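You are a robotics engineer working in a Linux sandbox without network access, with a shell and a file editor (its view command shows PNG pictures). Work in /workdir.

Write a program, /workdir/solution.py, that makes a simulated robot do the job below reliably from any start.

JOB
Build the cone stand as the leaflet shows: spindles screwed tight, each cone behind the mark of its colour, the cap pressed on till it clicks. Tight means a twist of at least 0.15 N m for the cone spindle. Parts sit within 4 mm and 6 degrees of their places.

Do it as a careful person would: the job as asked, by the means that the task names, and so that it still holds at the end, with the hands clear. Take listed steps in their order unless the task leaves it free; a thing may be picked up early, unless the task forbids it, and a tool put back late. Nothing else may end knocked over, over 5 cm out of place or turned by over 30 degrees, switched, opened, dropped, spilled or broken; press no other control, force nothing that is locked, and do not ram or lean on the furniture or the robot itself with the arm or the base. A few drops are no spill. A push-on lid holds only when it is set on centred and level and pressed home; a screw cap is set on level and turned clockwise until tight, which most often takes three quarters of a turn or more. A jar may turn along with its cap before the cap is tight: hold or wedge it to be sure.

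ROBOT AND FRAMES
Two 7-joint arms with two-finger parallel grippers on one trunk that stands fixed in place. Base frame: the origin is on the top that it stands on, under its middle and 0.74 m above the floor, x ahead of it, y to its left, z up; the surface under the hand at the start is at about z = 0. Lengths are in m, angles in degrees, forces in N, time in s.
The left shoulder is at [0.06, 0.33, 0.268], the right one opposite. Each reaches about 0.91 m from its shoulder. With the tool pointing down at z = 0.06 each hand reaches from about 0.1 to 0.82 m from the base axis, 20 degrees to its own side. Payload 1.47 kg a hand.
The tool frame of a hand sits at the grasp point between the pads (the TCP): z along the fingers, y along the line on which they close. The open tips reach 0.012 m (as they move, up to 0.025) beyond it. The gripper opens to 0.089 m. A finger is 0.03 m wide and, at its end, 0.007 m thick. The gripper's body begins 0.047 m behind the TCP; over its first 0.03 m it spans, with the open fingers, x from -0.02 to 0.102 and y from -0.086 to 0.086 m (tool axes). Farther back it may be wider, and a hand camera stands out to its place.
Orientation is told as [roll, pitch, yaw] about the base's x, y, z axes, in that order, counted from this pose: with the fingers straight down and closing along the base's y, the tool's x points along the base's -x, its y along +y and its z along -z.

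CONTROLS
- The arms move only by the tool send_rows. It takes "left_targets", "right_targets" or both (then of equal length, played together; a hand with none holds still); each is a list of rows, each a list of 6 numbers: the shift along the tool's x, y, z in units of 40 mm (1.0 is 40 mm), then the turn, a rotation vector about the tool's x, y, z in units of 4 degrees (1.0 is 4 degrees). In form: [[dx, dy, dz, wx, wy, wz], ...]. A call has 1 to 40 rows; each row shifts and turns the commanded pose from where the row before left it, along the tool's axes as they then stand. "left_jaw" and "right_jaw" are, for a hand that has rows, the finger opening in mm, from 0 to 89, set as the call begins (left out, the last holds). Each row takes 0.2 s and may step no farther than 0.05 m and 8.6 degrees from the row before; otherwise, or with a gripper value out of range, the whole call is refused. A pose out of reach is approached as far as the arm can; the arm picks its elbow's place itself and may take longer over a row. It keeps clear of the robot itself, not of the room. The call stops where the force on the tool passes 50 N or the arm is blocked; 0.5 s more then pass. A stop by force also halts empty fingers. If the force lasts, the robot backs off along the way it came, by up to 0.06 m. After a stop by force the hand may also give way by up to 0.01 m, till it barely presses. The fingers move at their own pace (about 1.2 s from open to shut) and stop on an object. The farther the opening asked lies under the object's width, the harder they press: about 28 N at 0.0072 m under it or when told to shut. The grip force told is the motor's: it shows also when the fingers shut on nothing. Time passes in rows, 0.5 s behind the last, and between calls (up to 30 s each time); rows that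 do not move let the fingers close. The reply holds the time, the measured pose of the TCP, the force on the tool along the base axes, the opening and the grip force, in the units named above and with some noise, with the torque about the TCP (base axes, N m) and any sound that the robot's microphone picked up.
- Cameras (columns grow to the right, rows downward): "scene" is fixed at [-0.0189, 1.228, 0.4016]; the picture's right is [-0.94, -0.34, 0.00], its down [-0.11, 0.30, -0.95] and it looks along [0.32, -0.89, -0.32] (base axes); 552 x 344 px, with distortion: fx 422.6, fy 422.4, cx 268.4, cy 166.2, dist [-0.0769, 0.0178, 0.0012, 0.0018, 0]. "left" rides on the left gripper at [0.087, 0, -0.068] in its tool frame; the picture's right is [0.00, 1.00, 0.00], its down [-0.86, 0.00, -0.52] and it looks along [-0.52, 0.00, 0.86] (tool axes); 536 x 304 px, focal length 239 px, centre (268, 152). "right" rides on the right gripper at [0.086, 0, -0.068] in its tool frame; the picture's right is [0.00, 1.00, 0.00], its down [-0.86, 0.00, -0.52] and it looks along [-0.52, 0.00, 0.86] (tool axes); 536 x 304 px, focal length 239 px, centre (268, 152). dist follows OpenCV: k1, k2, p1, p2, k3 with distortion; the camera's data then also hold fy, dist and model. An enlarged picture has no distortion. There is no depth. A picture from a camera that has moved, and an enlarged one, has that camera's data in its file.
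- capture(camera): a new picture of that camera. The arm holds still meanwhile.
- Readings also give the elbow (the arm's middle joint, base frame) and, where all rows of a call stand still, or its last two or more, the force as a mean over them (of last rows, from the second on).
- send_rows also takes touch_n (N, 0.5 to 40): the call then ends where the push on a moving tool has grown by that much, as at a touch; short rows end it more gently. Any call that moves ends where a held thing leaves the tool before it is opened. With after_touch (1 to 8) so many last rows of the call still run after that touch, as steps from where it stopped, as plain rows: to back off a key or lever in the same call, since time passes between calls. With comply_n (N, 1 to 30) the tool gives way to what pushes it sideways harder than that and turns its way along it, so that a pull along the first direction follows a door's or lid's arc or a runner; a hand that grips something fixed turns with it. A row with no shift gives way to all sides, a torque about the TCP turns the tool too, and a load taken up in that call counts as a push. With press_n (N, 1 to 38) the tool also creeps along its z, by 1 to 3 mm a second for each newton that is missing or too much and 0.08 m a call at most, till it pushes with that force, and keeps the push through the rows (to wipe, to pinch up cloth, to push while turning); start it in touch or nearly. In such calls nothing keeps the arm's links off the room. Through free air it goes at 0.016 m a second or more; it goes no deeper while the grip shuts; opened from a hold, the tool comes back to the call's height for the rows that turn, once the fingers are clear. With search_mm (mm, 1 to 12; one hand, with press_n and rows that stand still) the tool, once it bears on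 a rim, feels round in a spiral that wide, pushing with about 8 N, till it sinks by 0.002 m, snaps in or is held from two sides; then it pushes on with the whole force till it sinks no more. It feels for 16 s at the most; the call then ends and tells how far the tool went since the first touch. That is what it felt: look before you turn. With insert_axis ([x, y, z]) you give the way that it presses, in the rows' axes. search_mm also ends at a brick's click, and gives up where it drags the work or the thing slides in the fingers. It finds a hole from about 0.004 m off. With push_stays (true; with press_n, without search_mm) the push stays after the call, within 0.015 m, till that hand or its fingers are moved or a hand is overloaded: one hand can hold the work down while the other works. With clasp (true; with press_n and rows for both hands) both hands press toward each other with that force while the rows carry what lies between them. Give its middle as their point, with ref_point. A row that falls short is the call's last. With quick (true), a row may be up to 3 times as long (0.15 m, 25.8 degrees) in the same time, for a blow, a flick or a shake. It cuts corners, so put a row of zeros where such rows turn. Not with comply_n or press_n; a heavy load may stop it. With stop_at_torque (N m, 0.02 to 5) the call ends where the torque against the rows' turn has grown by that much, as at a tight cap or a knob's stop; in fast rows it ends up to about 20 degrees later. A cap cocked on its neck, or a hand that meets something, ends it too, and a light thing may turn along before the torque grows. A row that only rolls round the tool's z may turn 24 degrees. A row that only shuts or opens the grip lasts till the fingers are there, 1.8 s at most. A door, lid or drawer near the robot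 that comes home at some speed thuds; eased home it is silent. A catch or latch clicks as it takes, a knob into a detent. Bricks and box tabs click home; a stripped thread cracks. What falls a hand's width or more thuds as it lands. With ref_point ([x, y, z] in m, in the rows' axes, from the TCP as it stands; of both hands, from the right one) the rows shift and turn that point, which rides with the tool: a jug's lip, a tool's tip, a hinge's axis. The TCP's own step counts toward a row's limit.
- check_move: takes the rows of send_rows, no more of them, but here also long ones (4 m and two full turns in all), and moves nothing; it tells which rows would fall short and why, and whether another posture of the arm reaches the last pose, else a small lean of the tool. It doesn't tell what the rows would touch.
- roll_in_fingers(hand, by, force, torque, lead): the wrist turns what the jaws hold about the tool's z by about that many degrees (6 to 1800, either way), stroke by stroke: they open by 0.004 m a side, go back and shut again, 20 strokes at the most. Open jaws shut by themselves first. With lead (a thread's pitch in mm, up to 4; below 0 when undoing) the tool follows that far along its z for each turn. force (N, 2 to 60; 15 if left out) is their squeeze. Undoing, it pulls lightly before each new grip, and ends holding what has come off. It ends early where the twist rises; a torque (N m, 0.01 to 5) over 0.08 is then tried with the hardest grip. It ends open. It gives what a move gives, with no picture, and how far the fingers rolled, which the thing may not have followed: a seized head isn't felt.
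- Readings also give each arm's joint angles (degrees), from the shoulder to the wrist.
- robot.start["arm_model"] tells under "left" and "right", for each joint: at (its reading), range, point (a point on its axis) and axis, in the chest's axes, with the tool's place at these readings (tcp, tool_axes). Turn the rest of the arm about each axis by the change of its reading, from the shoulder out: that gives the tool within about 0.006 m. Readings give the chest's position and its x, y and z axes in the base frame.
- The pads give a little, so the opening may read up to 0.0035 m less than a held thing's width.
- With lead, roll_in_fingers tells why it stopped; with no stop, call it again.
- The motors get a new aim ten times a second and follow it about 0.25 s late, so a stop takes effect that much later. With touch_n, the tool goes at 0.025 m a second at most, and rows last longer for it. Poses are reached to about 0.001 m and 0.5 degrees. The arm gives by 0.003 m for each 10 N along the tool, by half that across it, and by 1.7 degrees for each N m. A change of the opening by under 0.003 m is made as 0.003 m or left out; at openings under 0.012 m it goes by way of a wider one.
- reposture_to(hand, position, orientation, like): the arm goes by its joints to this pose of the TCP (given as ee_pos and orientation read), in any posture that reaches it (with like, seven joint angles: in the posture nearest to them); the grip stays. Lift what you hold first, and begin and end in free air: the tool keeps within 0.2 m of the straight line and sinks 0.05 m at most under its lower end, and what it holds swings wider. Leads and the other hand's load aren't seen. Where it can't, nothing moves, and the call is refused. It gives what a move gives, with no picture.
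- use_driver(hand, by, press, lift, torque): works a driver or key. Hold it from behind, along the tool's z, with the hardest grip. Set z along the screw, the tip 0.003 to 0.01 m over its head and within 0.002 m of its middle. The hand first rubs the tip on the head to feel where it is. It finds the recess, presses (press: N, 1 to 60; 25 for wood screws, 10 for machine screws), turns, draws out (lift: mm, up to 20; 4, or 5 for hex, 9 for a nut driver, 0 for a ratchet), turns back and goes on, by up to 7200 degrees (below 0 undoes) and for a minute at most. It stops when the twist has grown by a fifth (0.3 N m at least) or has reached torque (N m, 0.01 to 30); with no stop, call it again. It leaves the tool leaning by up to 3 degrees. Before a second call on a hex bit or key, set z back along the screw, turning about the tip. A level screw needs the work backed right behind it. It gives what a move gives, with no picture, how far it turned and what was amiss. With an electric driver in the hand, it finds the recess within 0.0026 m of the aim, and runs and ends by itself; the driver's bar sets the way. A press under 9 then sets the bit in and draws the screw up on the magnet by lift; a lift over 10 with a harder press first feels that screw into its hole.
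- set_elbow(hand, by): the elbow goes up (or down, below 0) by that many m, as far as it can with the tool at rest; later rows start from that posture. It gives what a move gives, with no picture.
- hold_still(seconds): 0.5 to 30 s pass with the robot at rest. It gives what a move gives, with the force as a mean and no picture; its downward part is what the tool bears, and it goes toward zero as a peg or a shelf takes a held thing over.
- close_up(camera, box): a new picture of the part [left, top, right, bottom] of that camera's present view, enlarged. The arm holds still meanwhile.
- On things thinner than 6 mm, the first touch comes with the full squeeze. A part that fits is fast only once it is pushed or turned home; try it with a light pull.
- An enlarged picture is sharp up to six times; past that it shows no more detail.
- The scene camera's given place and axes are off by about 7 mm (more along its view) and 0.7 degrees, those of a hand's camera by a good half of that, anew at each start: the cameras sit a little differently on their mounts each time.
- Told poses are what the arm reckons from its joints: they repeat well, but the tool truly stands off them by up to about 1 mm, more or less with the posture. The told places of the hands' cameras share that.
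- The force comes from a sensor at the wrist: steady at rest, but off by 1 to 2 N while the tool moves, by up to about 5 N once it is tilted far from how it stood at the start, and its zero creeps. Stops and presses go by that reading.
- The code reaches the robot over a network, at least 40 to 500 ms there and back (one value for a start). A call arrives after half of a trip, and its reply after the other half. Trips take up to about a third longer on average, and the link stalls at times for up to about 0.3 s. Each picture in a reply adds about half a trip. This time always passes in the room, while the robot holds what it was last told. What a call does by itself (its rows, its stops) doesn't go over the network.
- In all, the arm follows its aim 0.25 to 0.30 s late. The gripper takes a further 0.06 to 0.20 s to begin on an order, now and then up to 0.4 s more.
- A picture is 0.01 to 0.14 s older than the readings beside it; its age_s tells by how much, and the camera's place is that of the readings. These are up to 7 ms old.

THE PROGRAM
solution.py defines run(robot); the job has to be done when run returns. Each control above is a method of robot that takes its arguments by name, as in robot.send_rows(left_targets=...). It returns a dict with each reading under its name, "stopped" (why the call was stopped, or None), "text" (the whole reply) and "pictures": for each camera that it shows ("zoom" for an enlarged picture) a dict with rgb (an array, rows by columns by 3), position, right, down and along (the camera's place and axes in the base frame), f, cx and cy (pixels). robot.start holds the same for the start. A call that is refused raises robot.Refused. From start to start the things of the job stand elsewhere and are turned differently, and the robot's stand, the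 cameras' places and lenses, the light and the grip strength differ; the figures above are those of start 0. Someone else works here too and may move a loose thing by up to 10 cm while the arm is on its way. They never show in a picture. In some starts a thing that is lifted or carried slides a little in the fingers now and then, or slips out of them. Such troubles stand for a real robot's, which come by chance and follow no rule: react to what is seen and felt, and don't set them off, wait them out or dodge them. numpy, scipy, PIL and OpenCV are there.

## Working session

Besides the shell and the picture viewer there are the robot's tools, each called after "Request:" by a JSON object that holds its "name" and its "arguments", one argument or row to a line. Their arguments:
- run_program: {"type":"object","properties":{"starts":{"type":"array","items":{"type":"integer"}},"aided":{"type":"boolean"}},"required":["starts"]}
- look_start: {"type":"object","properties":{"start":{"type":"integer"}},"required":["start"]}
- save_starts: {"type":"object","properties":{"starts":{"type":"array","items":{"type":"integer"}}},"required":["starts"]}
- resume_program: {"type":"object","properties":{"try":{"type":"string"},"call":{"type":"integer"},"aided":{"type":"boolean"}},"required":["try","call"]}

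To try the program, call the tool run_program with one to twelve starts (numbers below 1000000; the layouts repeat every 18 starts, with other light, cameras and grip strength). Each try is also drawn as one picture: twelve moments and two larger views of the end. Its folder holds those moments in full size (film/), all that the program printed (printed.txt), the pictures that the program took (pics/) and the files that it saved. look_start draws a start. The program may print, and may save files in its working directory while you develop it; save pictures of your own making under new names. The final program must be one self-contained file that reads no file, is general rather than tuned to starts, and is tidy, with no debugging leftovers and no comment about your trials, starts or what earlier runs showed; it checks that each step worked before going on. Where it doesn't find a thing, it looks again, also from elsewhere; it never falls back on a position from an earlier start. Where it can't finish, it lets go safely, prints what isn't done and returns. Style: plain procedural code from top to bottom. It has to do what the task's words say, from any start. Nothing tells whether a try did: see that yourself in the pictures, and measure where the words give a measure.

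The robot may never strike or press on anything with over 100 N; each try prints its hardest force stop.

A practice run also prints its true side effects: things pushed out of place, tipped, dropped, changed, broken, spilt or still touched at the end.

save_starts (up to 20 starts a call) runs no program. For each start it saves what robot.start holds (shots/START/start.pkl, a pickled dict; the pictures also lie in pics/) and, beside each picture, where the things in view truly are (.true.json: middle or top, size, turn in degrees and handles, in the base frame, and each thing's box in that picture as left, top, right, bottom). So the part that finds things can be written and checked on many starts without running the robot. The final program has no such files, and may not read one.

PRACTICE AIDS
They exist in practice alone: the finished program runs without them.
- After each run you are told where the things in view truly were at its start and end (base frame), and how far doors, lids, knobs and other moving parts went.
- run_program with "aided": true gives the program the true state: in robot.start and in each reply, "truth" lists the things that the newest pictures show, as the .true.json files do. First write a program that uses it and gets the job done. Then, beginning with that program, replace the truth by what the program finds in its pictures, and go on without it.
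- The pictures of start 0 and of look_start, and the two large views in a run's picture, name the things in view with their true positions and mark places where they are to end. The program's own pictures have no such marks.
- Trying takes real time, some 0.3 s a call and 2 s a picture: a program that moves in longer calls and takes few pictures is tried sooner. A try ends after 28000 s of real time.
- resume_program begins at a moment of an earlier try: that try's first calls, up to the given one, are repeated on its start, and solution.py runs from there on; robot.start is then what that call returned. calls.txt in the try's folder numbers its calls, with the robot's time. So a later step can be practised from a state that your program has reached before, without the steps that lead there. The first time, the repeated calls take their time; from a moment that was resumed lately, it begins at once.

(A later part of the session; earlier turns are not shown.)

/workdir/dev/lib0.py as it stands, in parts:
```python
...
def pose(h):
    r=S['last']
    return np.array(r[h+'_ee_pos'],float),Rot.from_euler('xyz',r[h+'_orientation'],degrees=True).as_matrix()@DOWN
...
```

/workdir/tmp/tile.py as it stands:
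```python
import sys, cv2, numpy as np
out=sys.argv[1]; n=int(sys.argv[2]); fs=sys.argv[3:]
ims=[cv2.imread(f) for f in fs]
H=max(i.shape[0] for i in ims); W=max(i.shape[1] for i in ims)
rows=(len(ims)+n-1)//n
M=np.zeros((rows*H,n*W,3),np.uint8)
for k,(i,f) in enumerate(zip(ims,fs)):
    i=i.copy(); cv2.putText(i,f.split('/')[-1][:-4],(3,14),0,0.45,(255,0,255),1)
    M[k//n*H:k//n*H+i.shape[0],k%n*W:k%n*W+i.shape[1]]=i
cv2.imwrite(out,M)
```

Request:
{"name": "run_program", "arguments": {
  "starts": [0,14],
  "aided": true
}}

```text
start 0: the program ran to its end; ended at 693 s after 425 calls; force stops 0; side effects: none; picture: runs/013_start0/film.png
truly, at the start (base frame, m): cone dish middle [0.206, 0.694, 0.007], turned -67.0 degrees; thread cone middle [0.378, 0.373, 0.084], turned 3.0 degrees; cone dish middle [0.384, 0.706, 0.007], turned 2.0 degrees; thread cone middle [0.402, 0.495, 0.084], turned 12.0 degrees; lower pole middle [0.385, 0.275, 0.087], turned -90.0 degrees; upper pole middle [0.385, 0.185, 0.094], turned -90.0 degrees; thread guide bar middle [0.231, 0.037, 0.008], turned -13.0 degrees; cone spindle middle [0.326, 0.293, 0.048], turned 1.0 degrees; cone spindle middle [0.274, 0.195, 0.048], turned -2.0 degrees; pole cap middle [0.16, 0.202, 0.009], turned 53.0 degrees; leaflet middle [0.62, 0.361, 0.133], turned -89.0 degrees; cone stand base middle [0.225, 0.4, 0.026], turned -90.0 degrees; base foam middle [0.29, -0.145, 0.012], turned 0.0 degrees; latex layer middle [0.29, -0.233, 0.012], turned 0.0 degrees
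truly, at the end (base frame, m): cone dish middle [0.224, 0.315, 0.025], turned -166.0 degrees; thread cone middle [0.226, 0.485, 0.105], turned 48.0 degrees; cone dish middle [0.224, 0.486, 0.025], turned 5.0 degrees; thread cone middle [0.224, 0.314, 0.105], turned -28.0 degrees; lower pole middle [0.225, 0.4, 0.093], turned -91.0 degrees; upper pole middle [0.385, 0.185, 0.094], turned -90.0 degrees; thread guide bar middle [0.231, 0.037, 0.008], turned -13.0 degrees; pole cap middle [0.16, 0.202, 0.009], turned 53.0 degrees; leaflet middle [0.62, 0.361, 0.133], turned -89.0 degrees; cone stand base middle [0.225, 0.4, 0.026], turned -90.0 degrees; base foam middle [0.29, -0.145, 0.012], turned 0.0 degrees; pocket spring middle [0.355, -0.492, 0.05], turned 140.0 degrees; pocket spring middle [0.355, -0.576, 0.05], turned -150.0 degrees; pocket spring middle [0.355, -0.408, 0.05], turned 0.0 degrees; latex layer middle [0.29, -0.233, 0.012], turned 0.0 degrees
upper pole: the upper pole is not where it was
upper pole: the upper pole is not where it was
upper pole: the upper pole is not where it was
upper pole: the upper pole is not where it was
Traceback (most recent call last):
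  File "solution.py", line 1555, in run
    else: _run(robot)
          ~~~~^^^^^^^
  File "solution.py", line 1485, in run
    build()
    ~~~~~^^
  File "solution.py", line 1467, in build
    build_in(kind, side)
    ~~~~~~~~^^^^^^^^^^^^
  File "solution.py", line 1372, in build_in
    plan = plan_part(kind, side)
  File "solution.py", line 1358, in plan_part
    pick(thing, plan.pickup)
    ~~~~^^^^^^^^^^^^^^^^^^^^
  File "solution.py", line 1203, in pick
    look_at(hand, thing, 0.004)
    ~~~~~~~^^^^^^^^^^^^^^^^^^^^
  File "solution.py", line 1179, in look_at
    raise Failed("the %s is not where it was" % thing.kind)
<run_path>.Failed: the upper pole is not where it was

start 14: the program ran to its end; ended at 941 s after 462 calls; force stops 0; side effects: none; picture: runs/013_start14/film.png
truly, at the start (base frame, m): cone dish middle [0.207, 0.676, 0.007], turned -51.0 degrees; thread cone middle [0.412, 0.376, 0.084], turned 92.0 degrees; cone dish middle [0.415, 0.738, 0.007], turned -67.0 degrees; thread cone middle [0.414, 0.506, 0.084], turned 60.0 degrees; lower pole middle [0.385, 0.275, 0.087], turned -90.0 degrees; upper pole middle [0.385, 0.185, 0.094], turned -90.0 degrees; thread guide bar middle [0.22, 0.09, 0.008], turned 11.0 degrees; cone spindle middle [0.228, 0.207, 0.048], turned 29.0 degrees; cone spindle middle [0.297, 0.171, 0.048], turned -12.0 degrees; pole cap middle [0.08, 0.227, 0.009], turned 36.0 degrees; base foam middle [0.29, -0.145, 0.012], turned 0.0 degrees; cone stand base middle [0.225, 0.4, 0.026], turned -90.0 degrees; leaflet middle [0.618, 0.387, 0.133], turned -92.0 degrees; latex layer middle [0.29, -0.233, 0.012], turned 0.0 degrees
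truly, at the end (base frame, m): cone dish middle [0.225, 0.485, 0.025], turned -62.0 degrees; thread cone middle [0.225, 0.485, 0.105], turned 132.0 degrees; cone dish middle [0.224, 0.315, 0.025], turned -102.0 degrees; thread cone middle [0.225, 0.315, 0.105], turned 32.0 degrees; lower pole middle [0.224, 0.4, 0.093], turned -90.0 degrees; upper pole middle [0.385, 0.185, 0.094], turned -90.0 degrees; thread guide bar middle [0.22, 0.09, 0.008], turned 11.0 degrees; pole cap middle [0.08, 0.227, 0.009], turned 36.0 degrees; cone stand base middle [0.225, 0.4, 0.026], turned -90.0 degrees; leaflet middle [0.618, 0.387, 0.133], turned -92.0 degrees; base foam middle [0.29, -0.145, 0.012], turned 0.0 degrees; pocket spring middle [0.355, -0.492, 0.05], turned 140.0 degrees; pocket spring middle [0.355, -0.576, 0.05], turned -150.0 degrees; pocket spring middle [0.355, -0.408, 0.05], turned 0.0 degrees; latex layer middle [0.29, -0.233, 0.012], turned 0.0 degrees
upper pole: the upper pole is not where it was
upper pole: the upper pole is not where it was
upper pole: the upper pole is not where it was
upper pole: the upper pole is not where it was
Traceback (most recent call last):
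  File "solution.py", line 1555, in run
    else: _run(robot)
          ~~~~^^^^^^^
  File "solution.py", line 1485, in run
    build()
    ~~~~~^^
  File "solution.py", line 1467, in build
    build_in(kind, side)
    ~~~~~~~~^^^^^^^^^^^^
  File "solution.py", line 1372, in build_in
    plan = plan_part(kind, side)
  File "solution.py", line 1358, in plan_part
    pick(thing, plan.pickup)
    ~~~~^^^^^^^^^^^^^^^^^^^^
  File "solution.py", line 1203, in pick
    look_at(hand, thing, 0.004)
    ~~~~~~~^^^^^^^^^^^^^^^^^^^^
  File "solution.py", line 1179, in look_at
    raise Failed("the %s is not where it was" % thing.kind)
<run_path>.Failed: the upper pole is not where it was
```

```bash
cd /workdir && cat > tmp/lg.sh <<'E'
#!/bin/bash
# condensed log: lg.sh rundir [from-regex] 
grep -E "match|PLAN|DETOUR|rim|  in |seated|stud|stroke|CHECK|PRINT|STOP|REFUSED|check|END|heard|sound|click|thud|crack|NOTE" $1/log.txt | sed -E 's/ +/ /g; s/\[ /[/g; s/ \]/]/g; s/; the commanded pose.*//; s/\(the readings are from after the stop\)//' | cut -c1-${W:-190}
E
chmod +x tmp/lg.sh; tmp/lg.sh runs/013_start0 | head -120
```

```text
 match o0 v14 base sup 0.96 n 210 share 1.00 d [5.6 2.6 9.3] [0.1 -0.1 -0.2] at [229.8 404. 9.3]
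 match o1 v15 base sup 0.90 n 155 share 1.00 d [-1.6 -1.2 0.3] [-0.1 -0.1 0.] at [223.8 400.4 0.3]
 match o2 v16 base sup 0.95 n 164 share 1.00 d [0.3 -0.5 0.] [0. -0.1 -0.] at [225.6 399.6 0.]
 match o3 v17 base sup 0.94 n 200 share 1.00 d [-0.2 0.7 -0.1] [0. -0.1 -0.] at [225.2 400.5 -0.1]
 match o4 v18 base sup 0.96 n 222 share 1.00 d [-0.1 0.1 -0.4] [-0.1 0. -0.1] at [225.2 400. -0.4]
 match o5 v19 base sup 0.95 n 157 share 0.89 d [-0.3 0.3 0.7] [-0. -0.2 -0.1] at [225.2 400.2 0.7]
CHECKPOINT 58 surveyed real 164
PLAN dish -1 tilt -10 cost 2.1 [-49. 23. 0. 104. -1. 63. -2.] [-43. -32. -2. 163. 0. 58. 6.]
 match o6 v21 dish sup 0.95 n 110 share 1.00 d [-0.2 0.5 0.] [0. 0. 0.] at [383.8 706. 0.]
 match o7 v22 dish sup 1.00 n 100 share 0.91 d [0. -0.2 0.] [0. 0. 0.] at [383.8 705.7 0.]
 match o8 v23 dish sup 0.99 n 97 share 0.88 d [0.1 0.4 0.] [0. 0. 0.] at [383.9 706.1 0.]
 match o9 v24 dish sup 1.00 n 96 share 0.87 d [-0.3 0.2 0.3] [0.1 -0.1 -0.] at [224.9 484. 86.8]
 match o10 v25 base sup 0.40 n 20 share 0.11 d [2.3 -0.2 0.] [0. 0. -0.] at [225. 397.6 0.]
CHECKPOINT 74 above dish real 212
#81 t141 send_r l {targets: 13, touch_n: 4} p[227.2 488.8 49.5] F[0.3, 0.3, 0.5] M[-0.05, 0.01, -0.01] g24.8 STOP stopped in row 13 (left hand): the force on the tool changed by as much as w
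 in left -0.4 [0.1 0.4 0.3]
 seated dish [224.7 485.7 17.6] goal [225.1 484.9 18.]
 match o11 v26 dish sup 0.96 n 100 share 0.91 d [0.8 0.4 0.] [0.1 0.2 -0.] at [224.6 485.7 18.]
CHECKPOINT 85 done dish real 238
PLAN dish 1 tilt -20 cost 2.8 [-67. 16. -2. 115. 1. 69. -0.] [13. -37. 0. 166. -6. 70. -14.]
 match o12 v28 dish sup 1.00 n 110 share 1.00 d [-0.1 1.1 0.] [0. 0. -0.] at [206.1 695. 0.]
 match o13 v29 dish sup 1.00 n 102 share 0.93 d [-0.2 0. 0.] [0. 0. -0.] at [205.9 695. 0.]
 match o14 v30 dish sup 0.76 n 96 share 0.87 d [0.3 0.5 0.] [0. 0. -0.] at [206.3 695.4 0.]
 match o15 v31 dish sup 0.81 n 96 share 0.87 d [-0.3 0. 0.5] [-0. -0.3 -0.] at [224.4 315.2 86.9]
 match o16 v32 base sup 0.54 n 56 share 0.24 d [-0.5 0.1 0.] [0. 0. -0.2] at [225.3 400.5 0.]
CHECKPOINT 101 above dish real 277
 in left -0.4 [-0.2 0.2 2.2]
 seated dish [225.3 315.3 17.6] goal [225.2 315.5 18.]
 match o17 v33 dish sup 0.91 n 101 share 0.92 d [0.6 -0.4 0.3] [0. 0.2 -0.] at [225. 314.7 18.3]
CHECKPOINT 111 done dish real 308
PLAN spindle -1 tilt 0 cost 0.1 [33. -43. -1. 162. -0. 61. -4.] [-44. -50. 1. 165. 1. 65. 6.]
 match o18 v35 spindle sup 1.00 n 90 share 1.00 d [2.7 0.8 0.] [0. 0. 0.] at [274.4 194.5 0.]
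 match o19 v36 spindle sup 0.92 n 90 share 1.00 d [0.1 -0.2 0.] [0. 0. 0.] at [274.5 194.3 0.]
 match o20 v37 spindle sup 0.63 n 90 share 1.00 d [0.2 -0.2 0.] [0. 0. 0.] at [274.7 194.1 0.]
 match o21 v38 spindle sup 0.87 n 55 share 0.61 d [-0.8 0.1 1.4] [-0.1 -0.3 -0.] at [225.1 484.5 85.2]
 match o22 v39 base sup 0.58 n 106 share 0.62 d [0.1 -0.1 0.] [0. 0. 0.] at [225.3 400.4 0.]
CHECKPOINT 128 above spindle real 360
#134 t221 send_r l {targets: 8, touch_n: 4} p[224.9 484.8 127.1] F[0.2, -0.5, 0.3] M[-0.04, 0.07, 0.0] g18.1 STOP stopped in row 8 (left hand): the force on the tool changed by as much as wa
 on stud [224.6 484.7 38.2] [-1.1 -4.5 2.]
CHECKPOINT 135 on stud real 376
 stroke [-110, 110]
#176 t318 send_r l {targets: 28, stop_at_torque: 0.1} p[225.4 485.2 126.3] F[-0.2, -0.9, 0.3] M[0.04, 0.0, -0.08] g17.2 STOP stopped in row 11 (left hand): the torque grew by the amount aske
 seated spindle [224.6 484.7 38.2] goal [225.4 485.4 32.]
 match o23 v40 spindle sup 0.78 n 90 share 1.00 d [-0.1 0.2 0.3] [0. -0.1 0.] at [225.3 485.3 32.3]
CHECKPOINT 203 done spindle real 632
PLAN spindle 1 tilt 0 cost 3.9 [7. -38. 1. 160. 0. 59. 16.] [57. -91. -38. 169. -39. 99. -0.]
 match o24 v42 spindle sup 0.97 n 90 share 1.00 d [0.3 -0.6 0.] [0. 0. -0.] at [326.1 292.6 0.]
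 match o25 v43 spindle sup 0.92 n 90 share 1.00 d [0.7 -0. 0.] [0. 0. -0.] at [326.8 292.5 0.]
 match o26 v44 spindle sup 0.52 n 90 share 1.00 d [-0.1 -0. 0.] [0. 0. -0.] at [326.7 292.5 0.]
 match o27 v45 spindle sup 0.94 n 52 share 0.58 d [-0.6 0.1 1.1] [0.6 -0.2 -0.] at [225. 316.2 86.4]
 match o28 v46 base sup 0.61 n 89 share 0.52 d [1. -0.5 0.] [0. 0. -0.] at [224.8 399.4 0.]
CHECKPOINT 219 above spindle real 670
#223 t376 send_r l {targets: 8, touch_n: 4} p[225.1 315. 126.7] F[0.4, 2.2, 0.0] M[0.11, 0.1, -0.02] g18.1 STOP stopped in row 8 (left hand): the force on the tool changed by as much as was 
 on stud [224.8 315. 38.4] [0.5 2.5 0.1]
CHECKPOINT 224 on stud real 684
 stroke [-110, 100]
#265 t475 send_r l {targets: 27, stop_at_torque: 0.1} p[225.1 315.6 124.8] F[0.5, 0.4, 0.2] M[-0.01, 0.02, -0.06] g17.6 STOP stopped in row 23 (left hand): the torque grew by the amount aske
 seated spindle [224.8 315. 38.4] goal [224.6 314.4 32.]
 match o29 v47 spindle sup 0.88 n 90 share 1.00 d [0.4 0.2 0.3] [0. 0. -0.] at [224.4 314.8 32.3]
CHECKPOINT 292 done spindle real 957
PLAN yellow cone -1 tilt 0 cost 0.1 [-8. -30. -0. 144. -0. 65. -3.] [-44. -51. 1. 142. 1. 89. 6.]
 match o30 v49 yellow cone sup 0.65 n 191 share 0.84 d [0.6 -0.5 0.] [0. 0. 0.] at [378.6 372.5 0.]
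 match o31 v50 yellow cone sup 0.66 n 178 share 0.84 d [-0. -0.2 0.] [0. 0. 0.] at [378.6 372.4 0.]
 match o32 v51 yellow cone sup 0.61 n 135 share 0.61 d [-0.4 0.2 0.] [0. 0. 0.] at [378.2 372.6 0.]
 match o33 v52 yellow cone sup 0.85 n 121 share 0.57 d [-0. 0.1 1.] [0. -0.2 0.] at [225.1 484.5 171.]
 match o34 v53 base sup 0.00 n 4 share 0.02 d [0. -0. 0.] [0. 0. -0.] at [224.8 399.4 0.]
CHECKPOINT 309 above yellow cone real 998
 in left -1.4 [0.2 0.5 1.2]
 seated yellow cone [225.6 485.2 19.6] goal [225. 484.4 21.]
 match o35 v54 yellow cone sup 0.76 n 189 share 0.84 d [-0.6 -0.7 -2.3] [0. -0.1 -0.] at [225.7 485. 18.7]
CHECKPOINT 317 done yellow cone real 1032
PLAN red cone 1 tilt 0 cost 0.7 [-24. -17. -1. 135. -0. 63. 4.] [6. -64. -0. 147. -0. 97. -4.]
 match o36 v56 red cone sup 0.65 n 190 share 0.84 d [-0.2 0.6 0.] [0. 0. -0.] at [402.2 495.2 0.]
 match o37 v57 red cone sup 0.65 n 178 share 0.84 d [0.2 -0.1 0.] [0. 0. -0.] at [402.4 495.1 0.]
 match o38 v58 red cone sup 0.68 n 134 share 0.61 d [-0.2 0. 0.] [0. 0. -0.] at [402.2 495.1 0.]
 match o39 v59 red cone sup 0.90 n 111 share 0.52 d [0.4 0.1 1.] [0. -0.3 0.] at [224.6 313.8 170.4]
 match o40 v60 base sup 0.98 n 136 share 0.59 d [-0.2 -0.1 0.] [0. 0. 0.2] at [224.7 399.6 0.]
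CHECKPOINT 333 above red cone real 1071
 in left -1.1 [0.4 -0.4 2.3]
 seated red cone [224.3 314.1 19.9] goal [224.8 314.6 21.]
 match o41 v61 red cone sup 0.74 n 190 share 0.84 d [-0.3 0.5 -1.2] [0.2 -0. -0.] at [224.3 314.4 19.8]
CHECKPOINT 342 done red cone real 1100
PLAN lower pole 0 tilt 0 cost 0.6 [10. -29. -1. 140. -0. 68. 10.] [-22. -65. -0. 159. -0. 87. -22.]
 match o42 v63 lower pole sup 0.83 n 126 share 0.91 d [0.2 0.1 -0.] [0.3 -0.1 -0.9] at [386. 274.8 12.]
 match o43 v64 lower pole sup 0.72 n 122 share 0.90 d [0.6 0.2 -0.] [0. -0. -0.5] at [386.6 274.9 12.]
 match o44 v65 lower pole sup 0.61 n 116 share 0.91 d [-0.4 -0. 0.] [0.3 -0.1 1.8] at [386.2 274.9 12.]
 match o45 v66 lower pole sup 0.78 n 77 share 0.61 d [0.3 0.2 -0.3] [-0.4 -0.5 0.5] at [223.5 398.1 97.3]
 match o46 v67 base sup 0.99 n 154 share 0.71 d [-0.3 0.5 0.] [0. 0. -0.] at [225.2 399.9 0.]
CHECKPOINT 359 above lower pole real 1134
#364 t620 send_r l {targets: 16, touch_n: 4} p[225.1 399.9 170.3] F[0.3, 0.3, 0.5] M[-0.08, 0.08, 0.01] g16.0 STOP stopped in row 16 (left hand): the force on the tool changed by as much as 
 in left 0.3 [-0.2 0. 1.1]
 seated lower pole [225.8 399.6 18.3] goal [225.2 399.9 18.]
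 match o47 v68 lower pole sup 0.74 n 120 share 0.87 d [-0.3 -0.1 -3.1] [-0.5 0. -1.2] at [225.4 399.5 14.9]
CHECKPOINT 368 done lower pole real 1164
PLAN upper pole 0 tilt 0 cost 0.3 [25. -23. -2. 139. -0. 63. 24.] [-22. -59. -0. 140. -0. 99. -22.]
 match o48 v70 upper pole sup 0.49 n 111 share 0.93 d [2.8 -1. 0.] [0.2 -1. 0.3] at [388.8 184.5 12.]
 match o49 v71 upper pole sup 0.56 n 108 share 0.94 d [3. 0.2 0.] [0.4 -0.8 1.1] at [391.6 184.6 12.]
 match o50 v72 upper pole sup 0.34 n 83 share 0.73 d [0.9 -1.5 0.] [-1.1 -0.4 -1.4] at [392.4 183.2 12.]
PRINT upper pole: the upper pole is not where it was
PLAN upper pole 0 tilt 0 cost 0.3 [23. -22. 1. 138. 1. 64. 24.] [-22. -59. -0. 140. -0. 99. -22.]
 match o51 v76 upper pole sup 0.63 n 112 share 0.93 d [-2.3 1.2 -0.] [0.2 1.1 -0.2] at [383.5 185.4 12.]
 match o52 v77 upper pole sup 0.52 n 107 share 0.94 d [-0.9 -0.2 0.] [0.2 0.2 0.8] at [382.7 185.1 12.]
 match o53 v78 upper pole sup 0.26 n 84 share 0.74 d [-2.8 1.4 -0.] [0.6 -0.1 -0.5] at [379.9 186.5 12.]
PRINT upper pole: the upper pole is not where it was
PLAN upper pole 0 tilt 0 cost 0.3 [24. -22. 0. 138. 0. 64. 24.] [-22. -59. -0. 140. -0. 99. -22.]
 match o54 v82 upper pole sup 0.51 n 111 share 0.93 d [-1.6 0.9 0.] [0.1 0.7 0.1] at [383.5 184.7 12.]
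 match o55 v83 upper pole sup 0.53 n 107 share 0.94 d [-0.9 0.4 0.] [0.4 0.3 0.3] at [382.6 185. 12.]
 match o56 v84 upper pole sup 0.37 n 84 share 0.74 d [-2.8 1. 0.] [-0.1 -0.1 -0.8] at [379.8 186. 12.]
PRINT upper pole: the upper pole is not where it was
PLAN upper pole 0 tilt 0 cost 0.3 [23. -22. 1. 138. 1. 64. 24.] [-22. -59. -0. 140. -0. 99. -22.]
 match o57 v88 upper pole sup 0.56 n 112 share 0.93 d [-2.1 1.6 -0.] [0.4 0.9 -0.5] at [383.4 185.5 12.]
 match o58 v89 upper pole sup 0.58 n 106 share 0.94 d [-0.9 0.3 0.] [0.4 0.5 0.6] at [382.6 185.7 12.]
 match o59 v90 upper pole sup 0.25 n 83 share 0.72 d [-2.8 1.1 0.] [0.5 0.4 -1.3] at [379.8 186.7 12.]
PRINT upper pole: the upper pole is not where it was
END real 1261 calls 425 views 91
```

```bash
cd /workdir && sed -n '/on stud \[224.6/,/seated spindle/p' runs/013_start0/log.txt | sed -E 's/ +/ /g; s/\[ /[/g; s/send_r l //; s/targets/n/' | cut -c1-130 | awk 'NR<14 || NR>44'; cat > tmp/ov.sh <<'E'
#!/bin/bash
d=$1; n=$2; shift; shift; python3 /workdir/tmp/tile.py /workdir/tmp/a.png $n $(for k in "$@"; do printf "$d/o%03d.jpg " $k; done)
E
chmod +x tmp/ov.sh; tmp/ov.sh runs/013_start0 3 48 49 50 42 44 45 47 30 35 20 21 23
```

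```text
 on stud [224.6 484.7 38.2] [-1.1 -4.5 2. ]
CHECKPOINT 135 on stud real 376
 stroke [-110, 110]
#136 t224 {n: 5, stop_at_torque: 0.1} p[224.9 485.5 126.6] F[-1.8, -3.3, 1.9] M[0.02, 0.09, 0.02] g18.1 
 total 110 [-21. -49. -25. 170. -22. 58. -86.]
#137 t226 {n: 1, jaw: 28.0} p[224.9 485.4 126.5] F[0.6, -0.3, 0.1] M[0.04, 0.07, 0.01] g27.5 
#138 t228 {n: 10} p[225.8 486. 126.9] F[0.7, -0.3, -0.1] M[0.04, 0.08, 0.0] g27.5 
#139 t230 {n: 1, jaw: 0.0} p[225.6 485.3 126.8] F[-1.0, -5.1, 2.3] M[0.01, 0.13, 0.02] g18.1 
#140 t233 {n: 10, stop_at_torque: 0.1} p[225. 485.6 125.9] F[-1.1, -4.8, 2.0] M[0.02, 0.07, 0.01] g18.1 
 total 330 [-20. -49. -26. 170. -23. 58. -86.]
#141 t234 {n: 1, jaw: 28.0} p[225. 485.5 125.9] F[0.5, -0.4, 0.3] M[0.06, 0.05, 0.0] g27.9 
#142 t237 {n: 10} p[225.9 486.2 126.7] F[0.1, -0.1, 0.2] M[0.02, 0.01, -0.01] g27.9 
#143 t238 {n: 1, jaw: 0.0} p[225.3 485.3 126.9] F[-0.4, -3.5, 1.3] M[-0.05, 0.05, -0.01] g18.1 
 total 1870 [-19. -49. -27. 171. -24. 58. -84.]
#169 t299 {n: 1, jaw: 28.0} p[225.7 486.2 125.6] F[0.0, -0.3, 0.0] M[0.04, -0.01, 0.0] g28.3 
#170 t302 {n: 10} p[225.8 486.2 126.2] F[0.1, -0.2, 0.3] M[0.03, 0.0, -0.02] g28.3 
#171 t304 {n: 1, jaw: 0.0} p[225.3 485.2 126.1] F[-0.4, -3.7, 1.2] M[-0.02, 0.03, 0.01] g17.6 
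#172 t310 {n: 28, stop_at_torque: 0.1} p[224.9 485.5 125.3] F[-0.4, -3.5, 0.0] M[0.1, 0.01, 0.01] g17.6 
 total 2091 [-19. -49. -28. 170. -24. 58. -85.]
#173 t311 {n: 1, jaw: 28.0} p[225.7 486.7 126.3] F[-0.1, -0.3, 0.1] M[0.04, -0.02, -0.01] g28.3 
#174 t314 {n: 10} p[225.8 486.4 126.9] F[0.3, -0.1, 0.1] M[0.01, 0.03, -0.01] g27.9 
#175 t315 {n: 1, jaw: 0.0} p[225.5 485.3 126.5] F[-0.3, -3.8, 1.7] M[-0.06, 0.05, 0.0] g17.6 
#176 t318 {n: 28, stop_at_torque: 0.1} p[225.4 485.2 126.3] F[-0.2, -0.9, 0.3] M[0.04, 0.0, -0.08] g17.2 STOP stopped in row 11 (l
 total 2162 [-48. -46. 5. 171. 5. 54. 42.]
#177 t319 hold_s l {seconds: 0.5} p[225.4 485.2 126.3] F[0.0, -0.6, 0.4] M[0.02, 0.0, -0.02] g17.2 
#178 t320 {n: 1} p[225.4 485.2 126.3] F[0.1, -0.6, 0.4] M[0.04, 0.0, 0.13] g17.2 
#179 t321 hold_s l {seconds: 0.5} p[225.4 485.2 126.3] F[0.0, -0.4, 0.5] M[0.03, -0.03, 0.06] g17.2 
#180 t322 {n: 1} p[225.4 485.2 126.3] F[0.0, 0.1, 0.1] M[0.02, 0.02, 0.13] g17.2 
#181 t323 hold_s l {seconds: 0.5} p[225.4 485.2 126.3] F[0.2, -0.2, 0.3] M[0.02, 0.03, 0.06] g17.2 
#182 t324 {n: 1} p[225.4 485.2 126.3] F[0.4, -0.2, 0.5] M[0.0, 0.03, 0.21] g17.2 
#183 t326 hold_s l {seconds: 0.5} p[225.4 485.2 126.3] F[0.4, -0.2, 0.5] M[0.02, 0.04, 0.1] g17.6 
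#184 t326 {n: 1} p[225.4 485.2 126.3] F[0.7, -0.6, 0.3] M[0.01, 0.03, 0.26] g17.6 
#185 t328 hold_s l {seconds: 0.5} p[225.4 485.2 126.3] F[0.3, -0.3, 0.3] M[0.02, 0.02, 0.14] g17.6 
#186 t328 {n: 1} p[225.4 485.3 126.3] F[0.2, -0.1, 0.5] M[0.04, 0.06, 0.27] g17.6 
#187 t330 hold_s l {seconds: 0.5} p[225.4 485.3 126.3] F[0.3, -0.5, 0.4] M[0.04, 0.06, 0.15] g17.6 
#188 t331 {n: 1} p[225.4 485.3 126.3] F[0.6, 0.1, 0.1] M[-0.02, 0.07, 0.22] g17.6 
#189 t332 hold_s l {seconds: 0.5} p[225.4 485.3 126.3] F[0.5, -0.2, 0.3] M[0.01, 0.05, 0.16] g17.6 
#190 t333 {n: 1} p[225.5 485.5 126.3] F[0.8, 0.0, 0.4] M[0.06, 0.04, 0.14] g17.2 
#191 t334 hold_s l {seconds: 0.5} p[225.5 485.5 126.3] F[1.0, 0.5, 0.3] M[0.06, 0.05, 0.07] g17.2 
#192 t335 {n: 1} p[225.4 485.4 126.3] F[0.1, -0.3, 0.9] M[0.01, 0.0, 0.16] g17.2 
#193 t336 hold_s l {seconds: 0.5} p[225.4 485.4 126.4] F[0.2, -0.2, 0.8] M[0.0, 0.02, 0.14] g17.2 
#194 t337 {n: 1} p[225.5 485.4 126.4] F[0.4, -0.1, 0.5] M[0.02, 0.03, 0.21] g17.2 
#195 t338 hold_s l {seconds: 0.5} p[225.5 485.4 126.4] F[0.2, -0.1, 0.6] M[0.02, 0.0, 0.12] g17.2 
#196 t339 {n: 1} p[225.6 485.6 126.4] F[0.9, -0.2, 0.4] M[0.05, 0.03, 0.22] g17.2 
#197 t340 hold_s l {seconds: 0.5} p[225.6 485.6 126.4] F[0.9, 0.1, 0.5] M[0.06, 0.02, 0.13] g17.2 
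#198 t341 {n: 1} p[225.5 485.5 126.4] F[0.1, -0.2, 0.7] M[0.06, 0.02, 0.28] g17.6 
#199 t342 hold_s l {seconds: 0.5} p[225.5 485.5 126.4] F[0.0, -0.6, 0.6] M[0.04, 0.01, 0.16] g17.6 
#200 t343 {n: 1} p[225.6 485.5 126.5] F[0.6, -0.1, 0.6] M[0.0, 0.06, 0.23] g17.6 
 seated spindle [224.6 484.7 38.2] goal [225.4 485.4 32. ]
```

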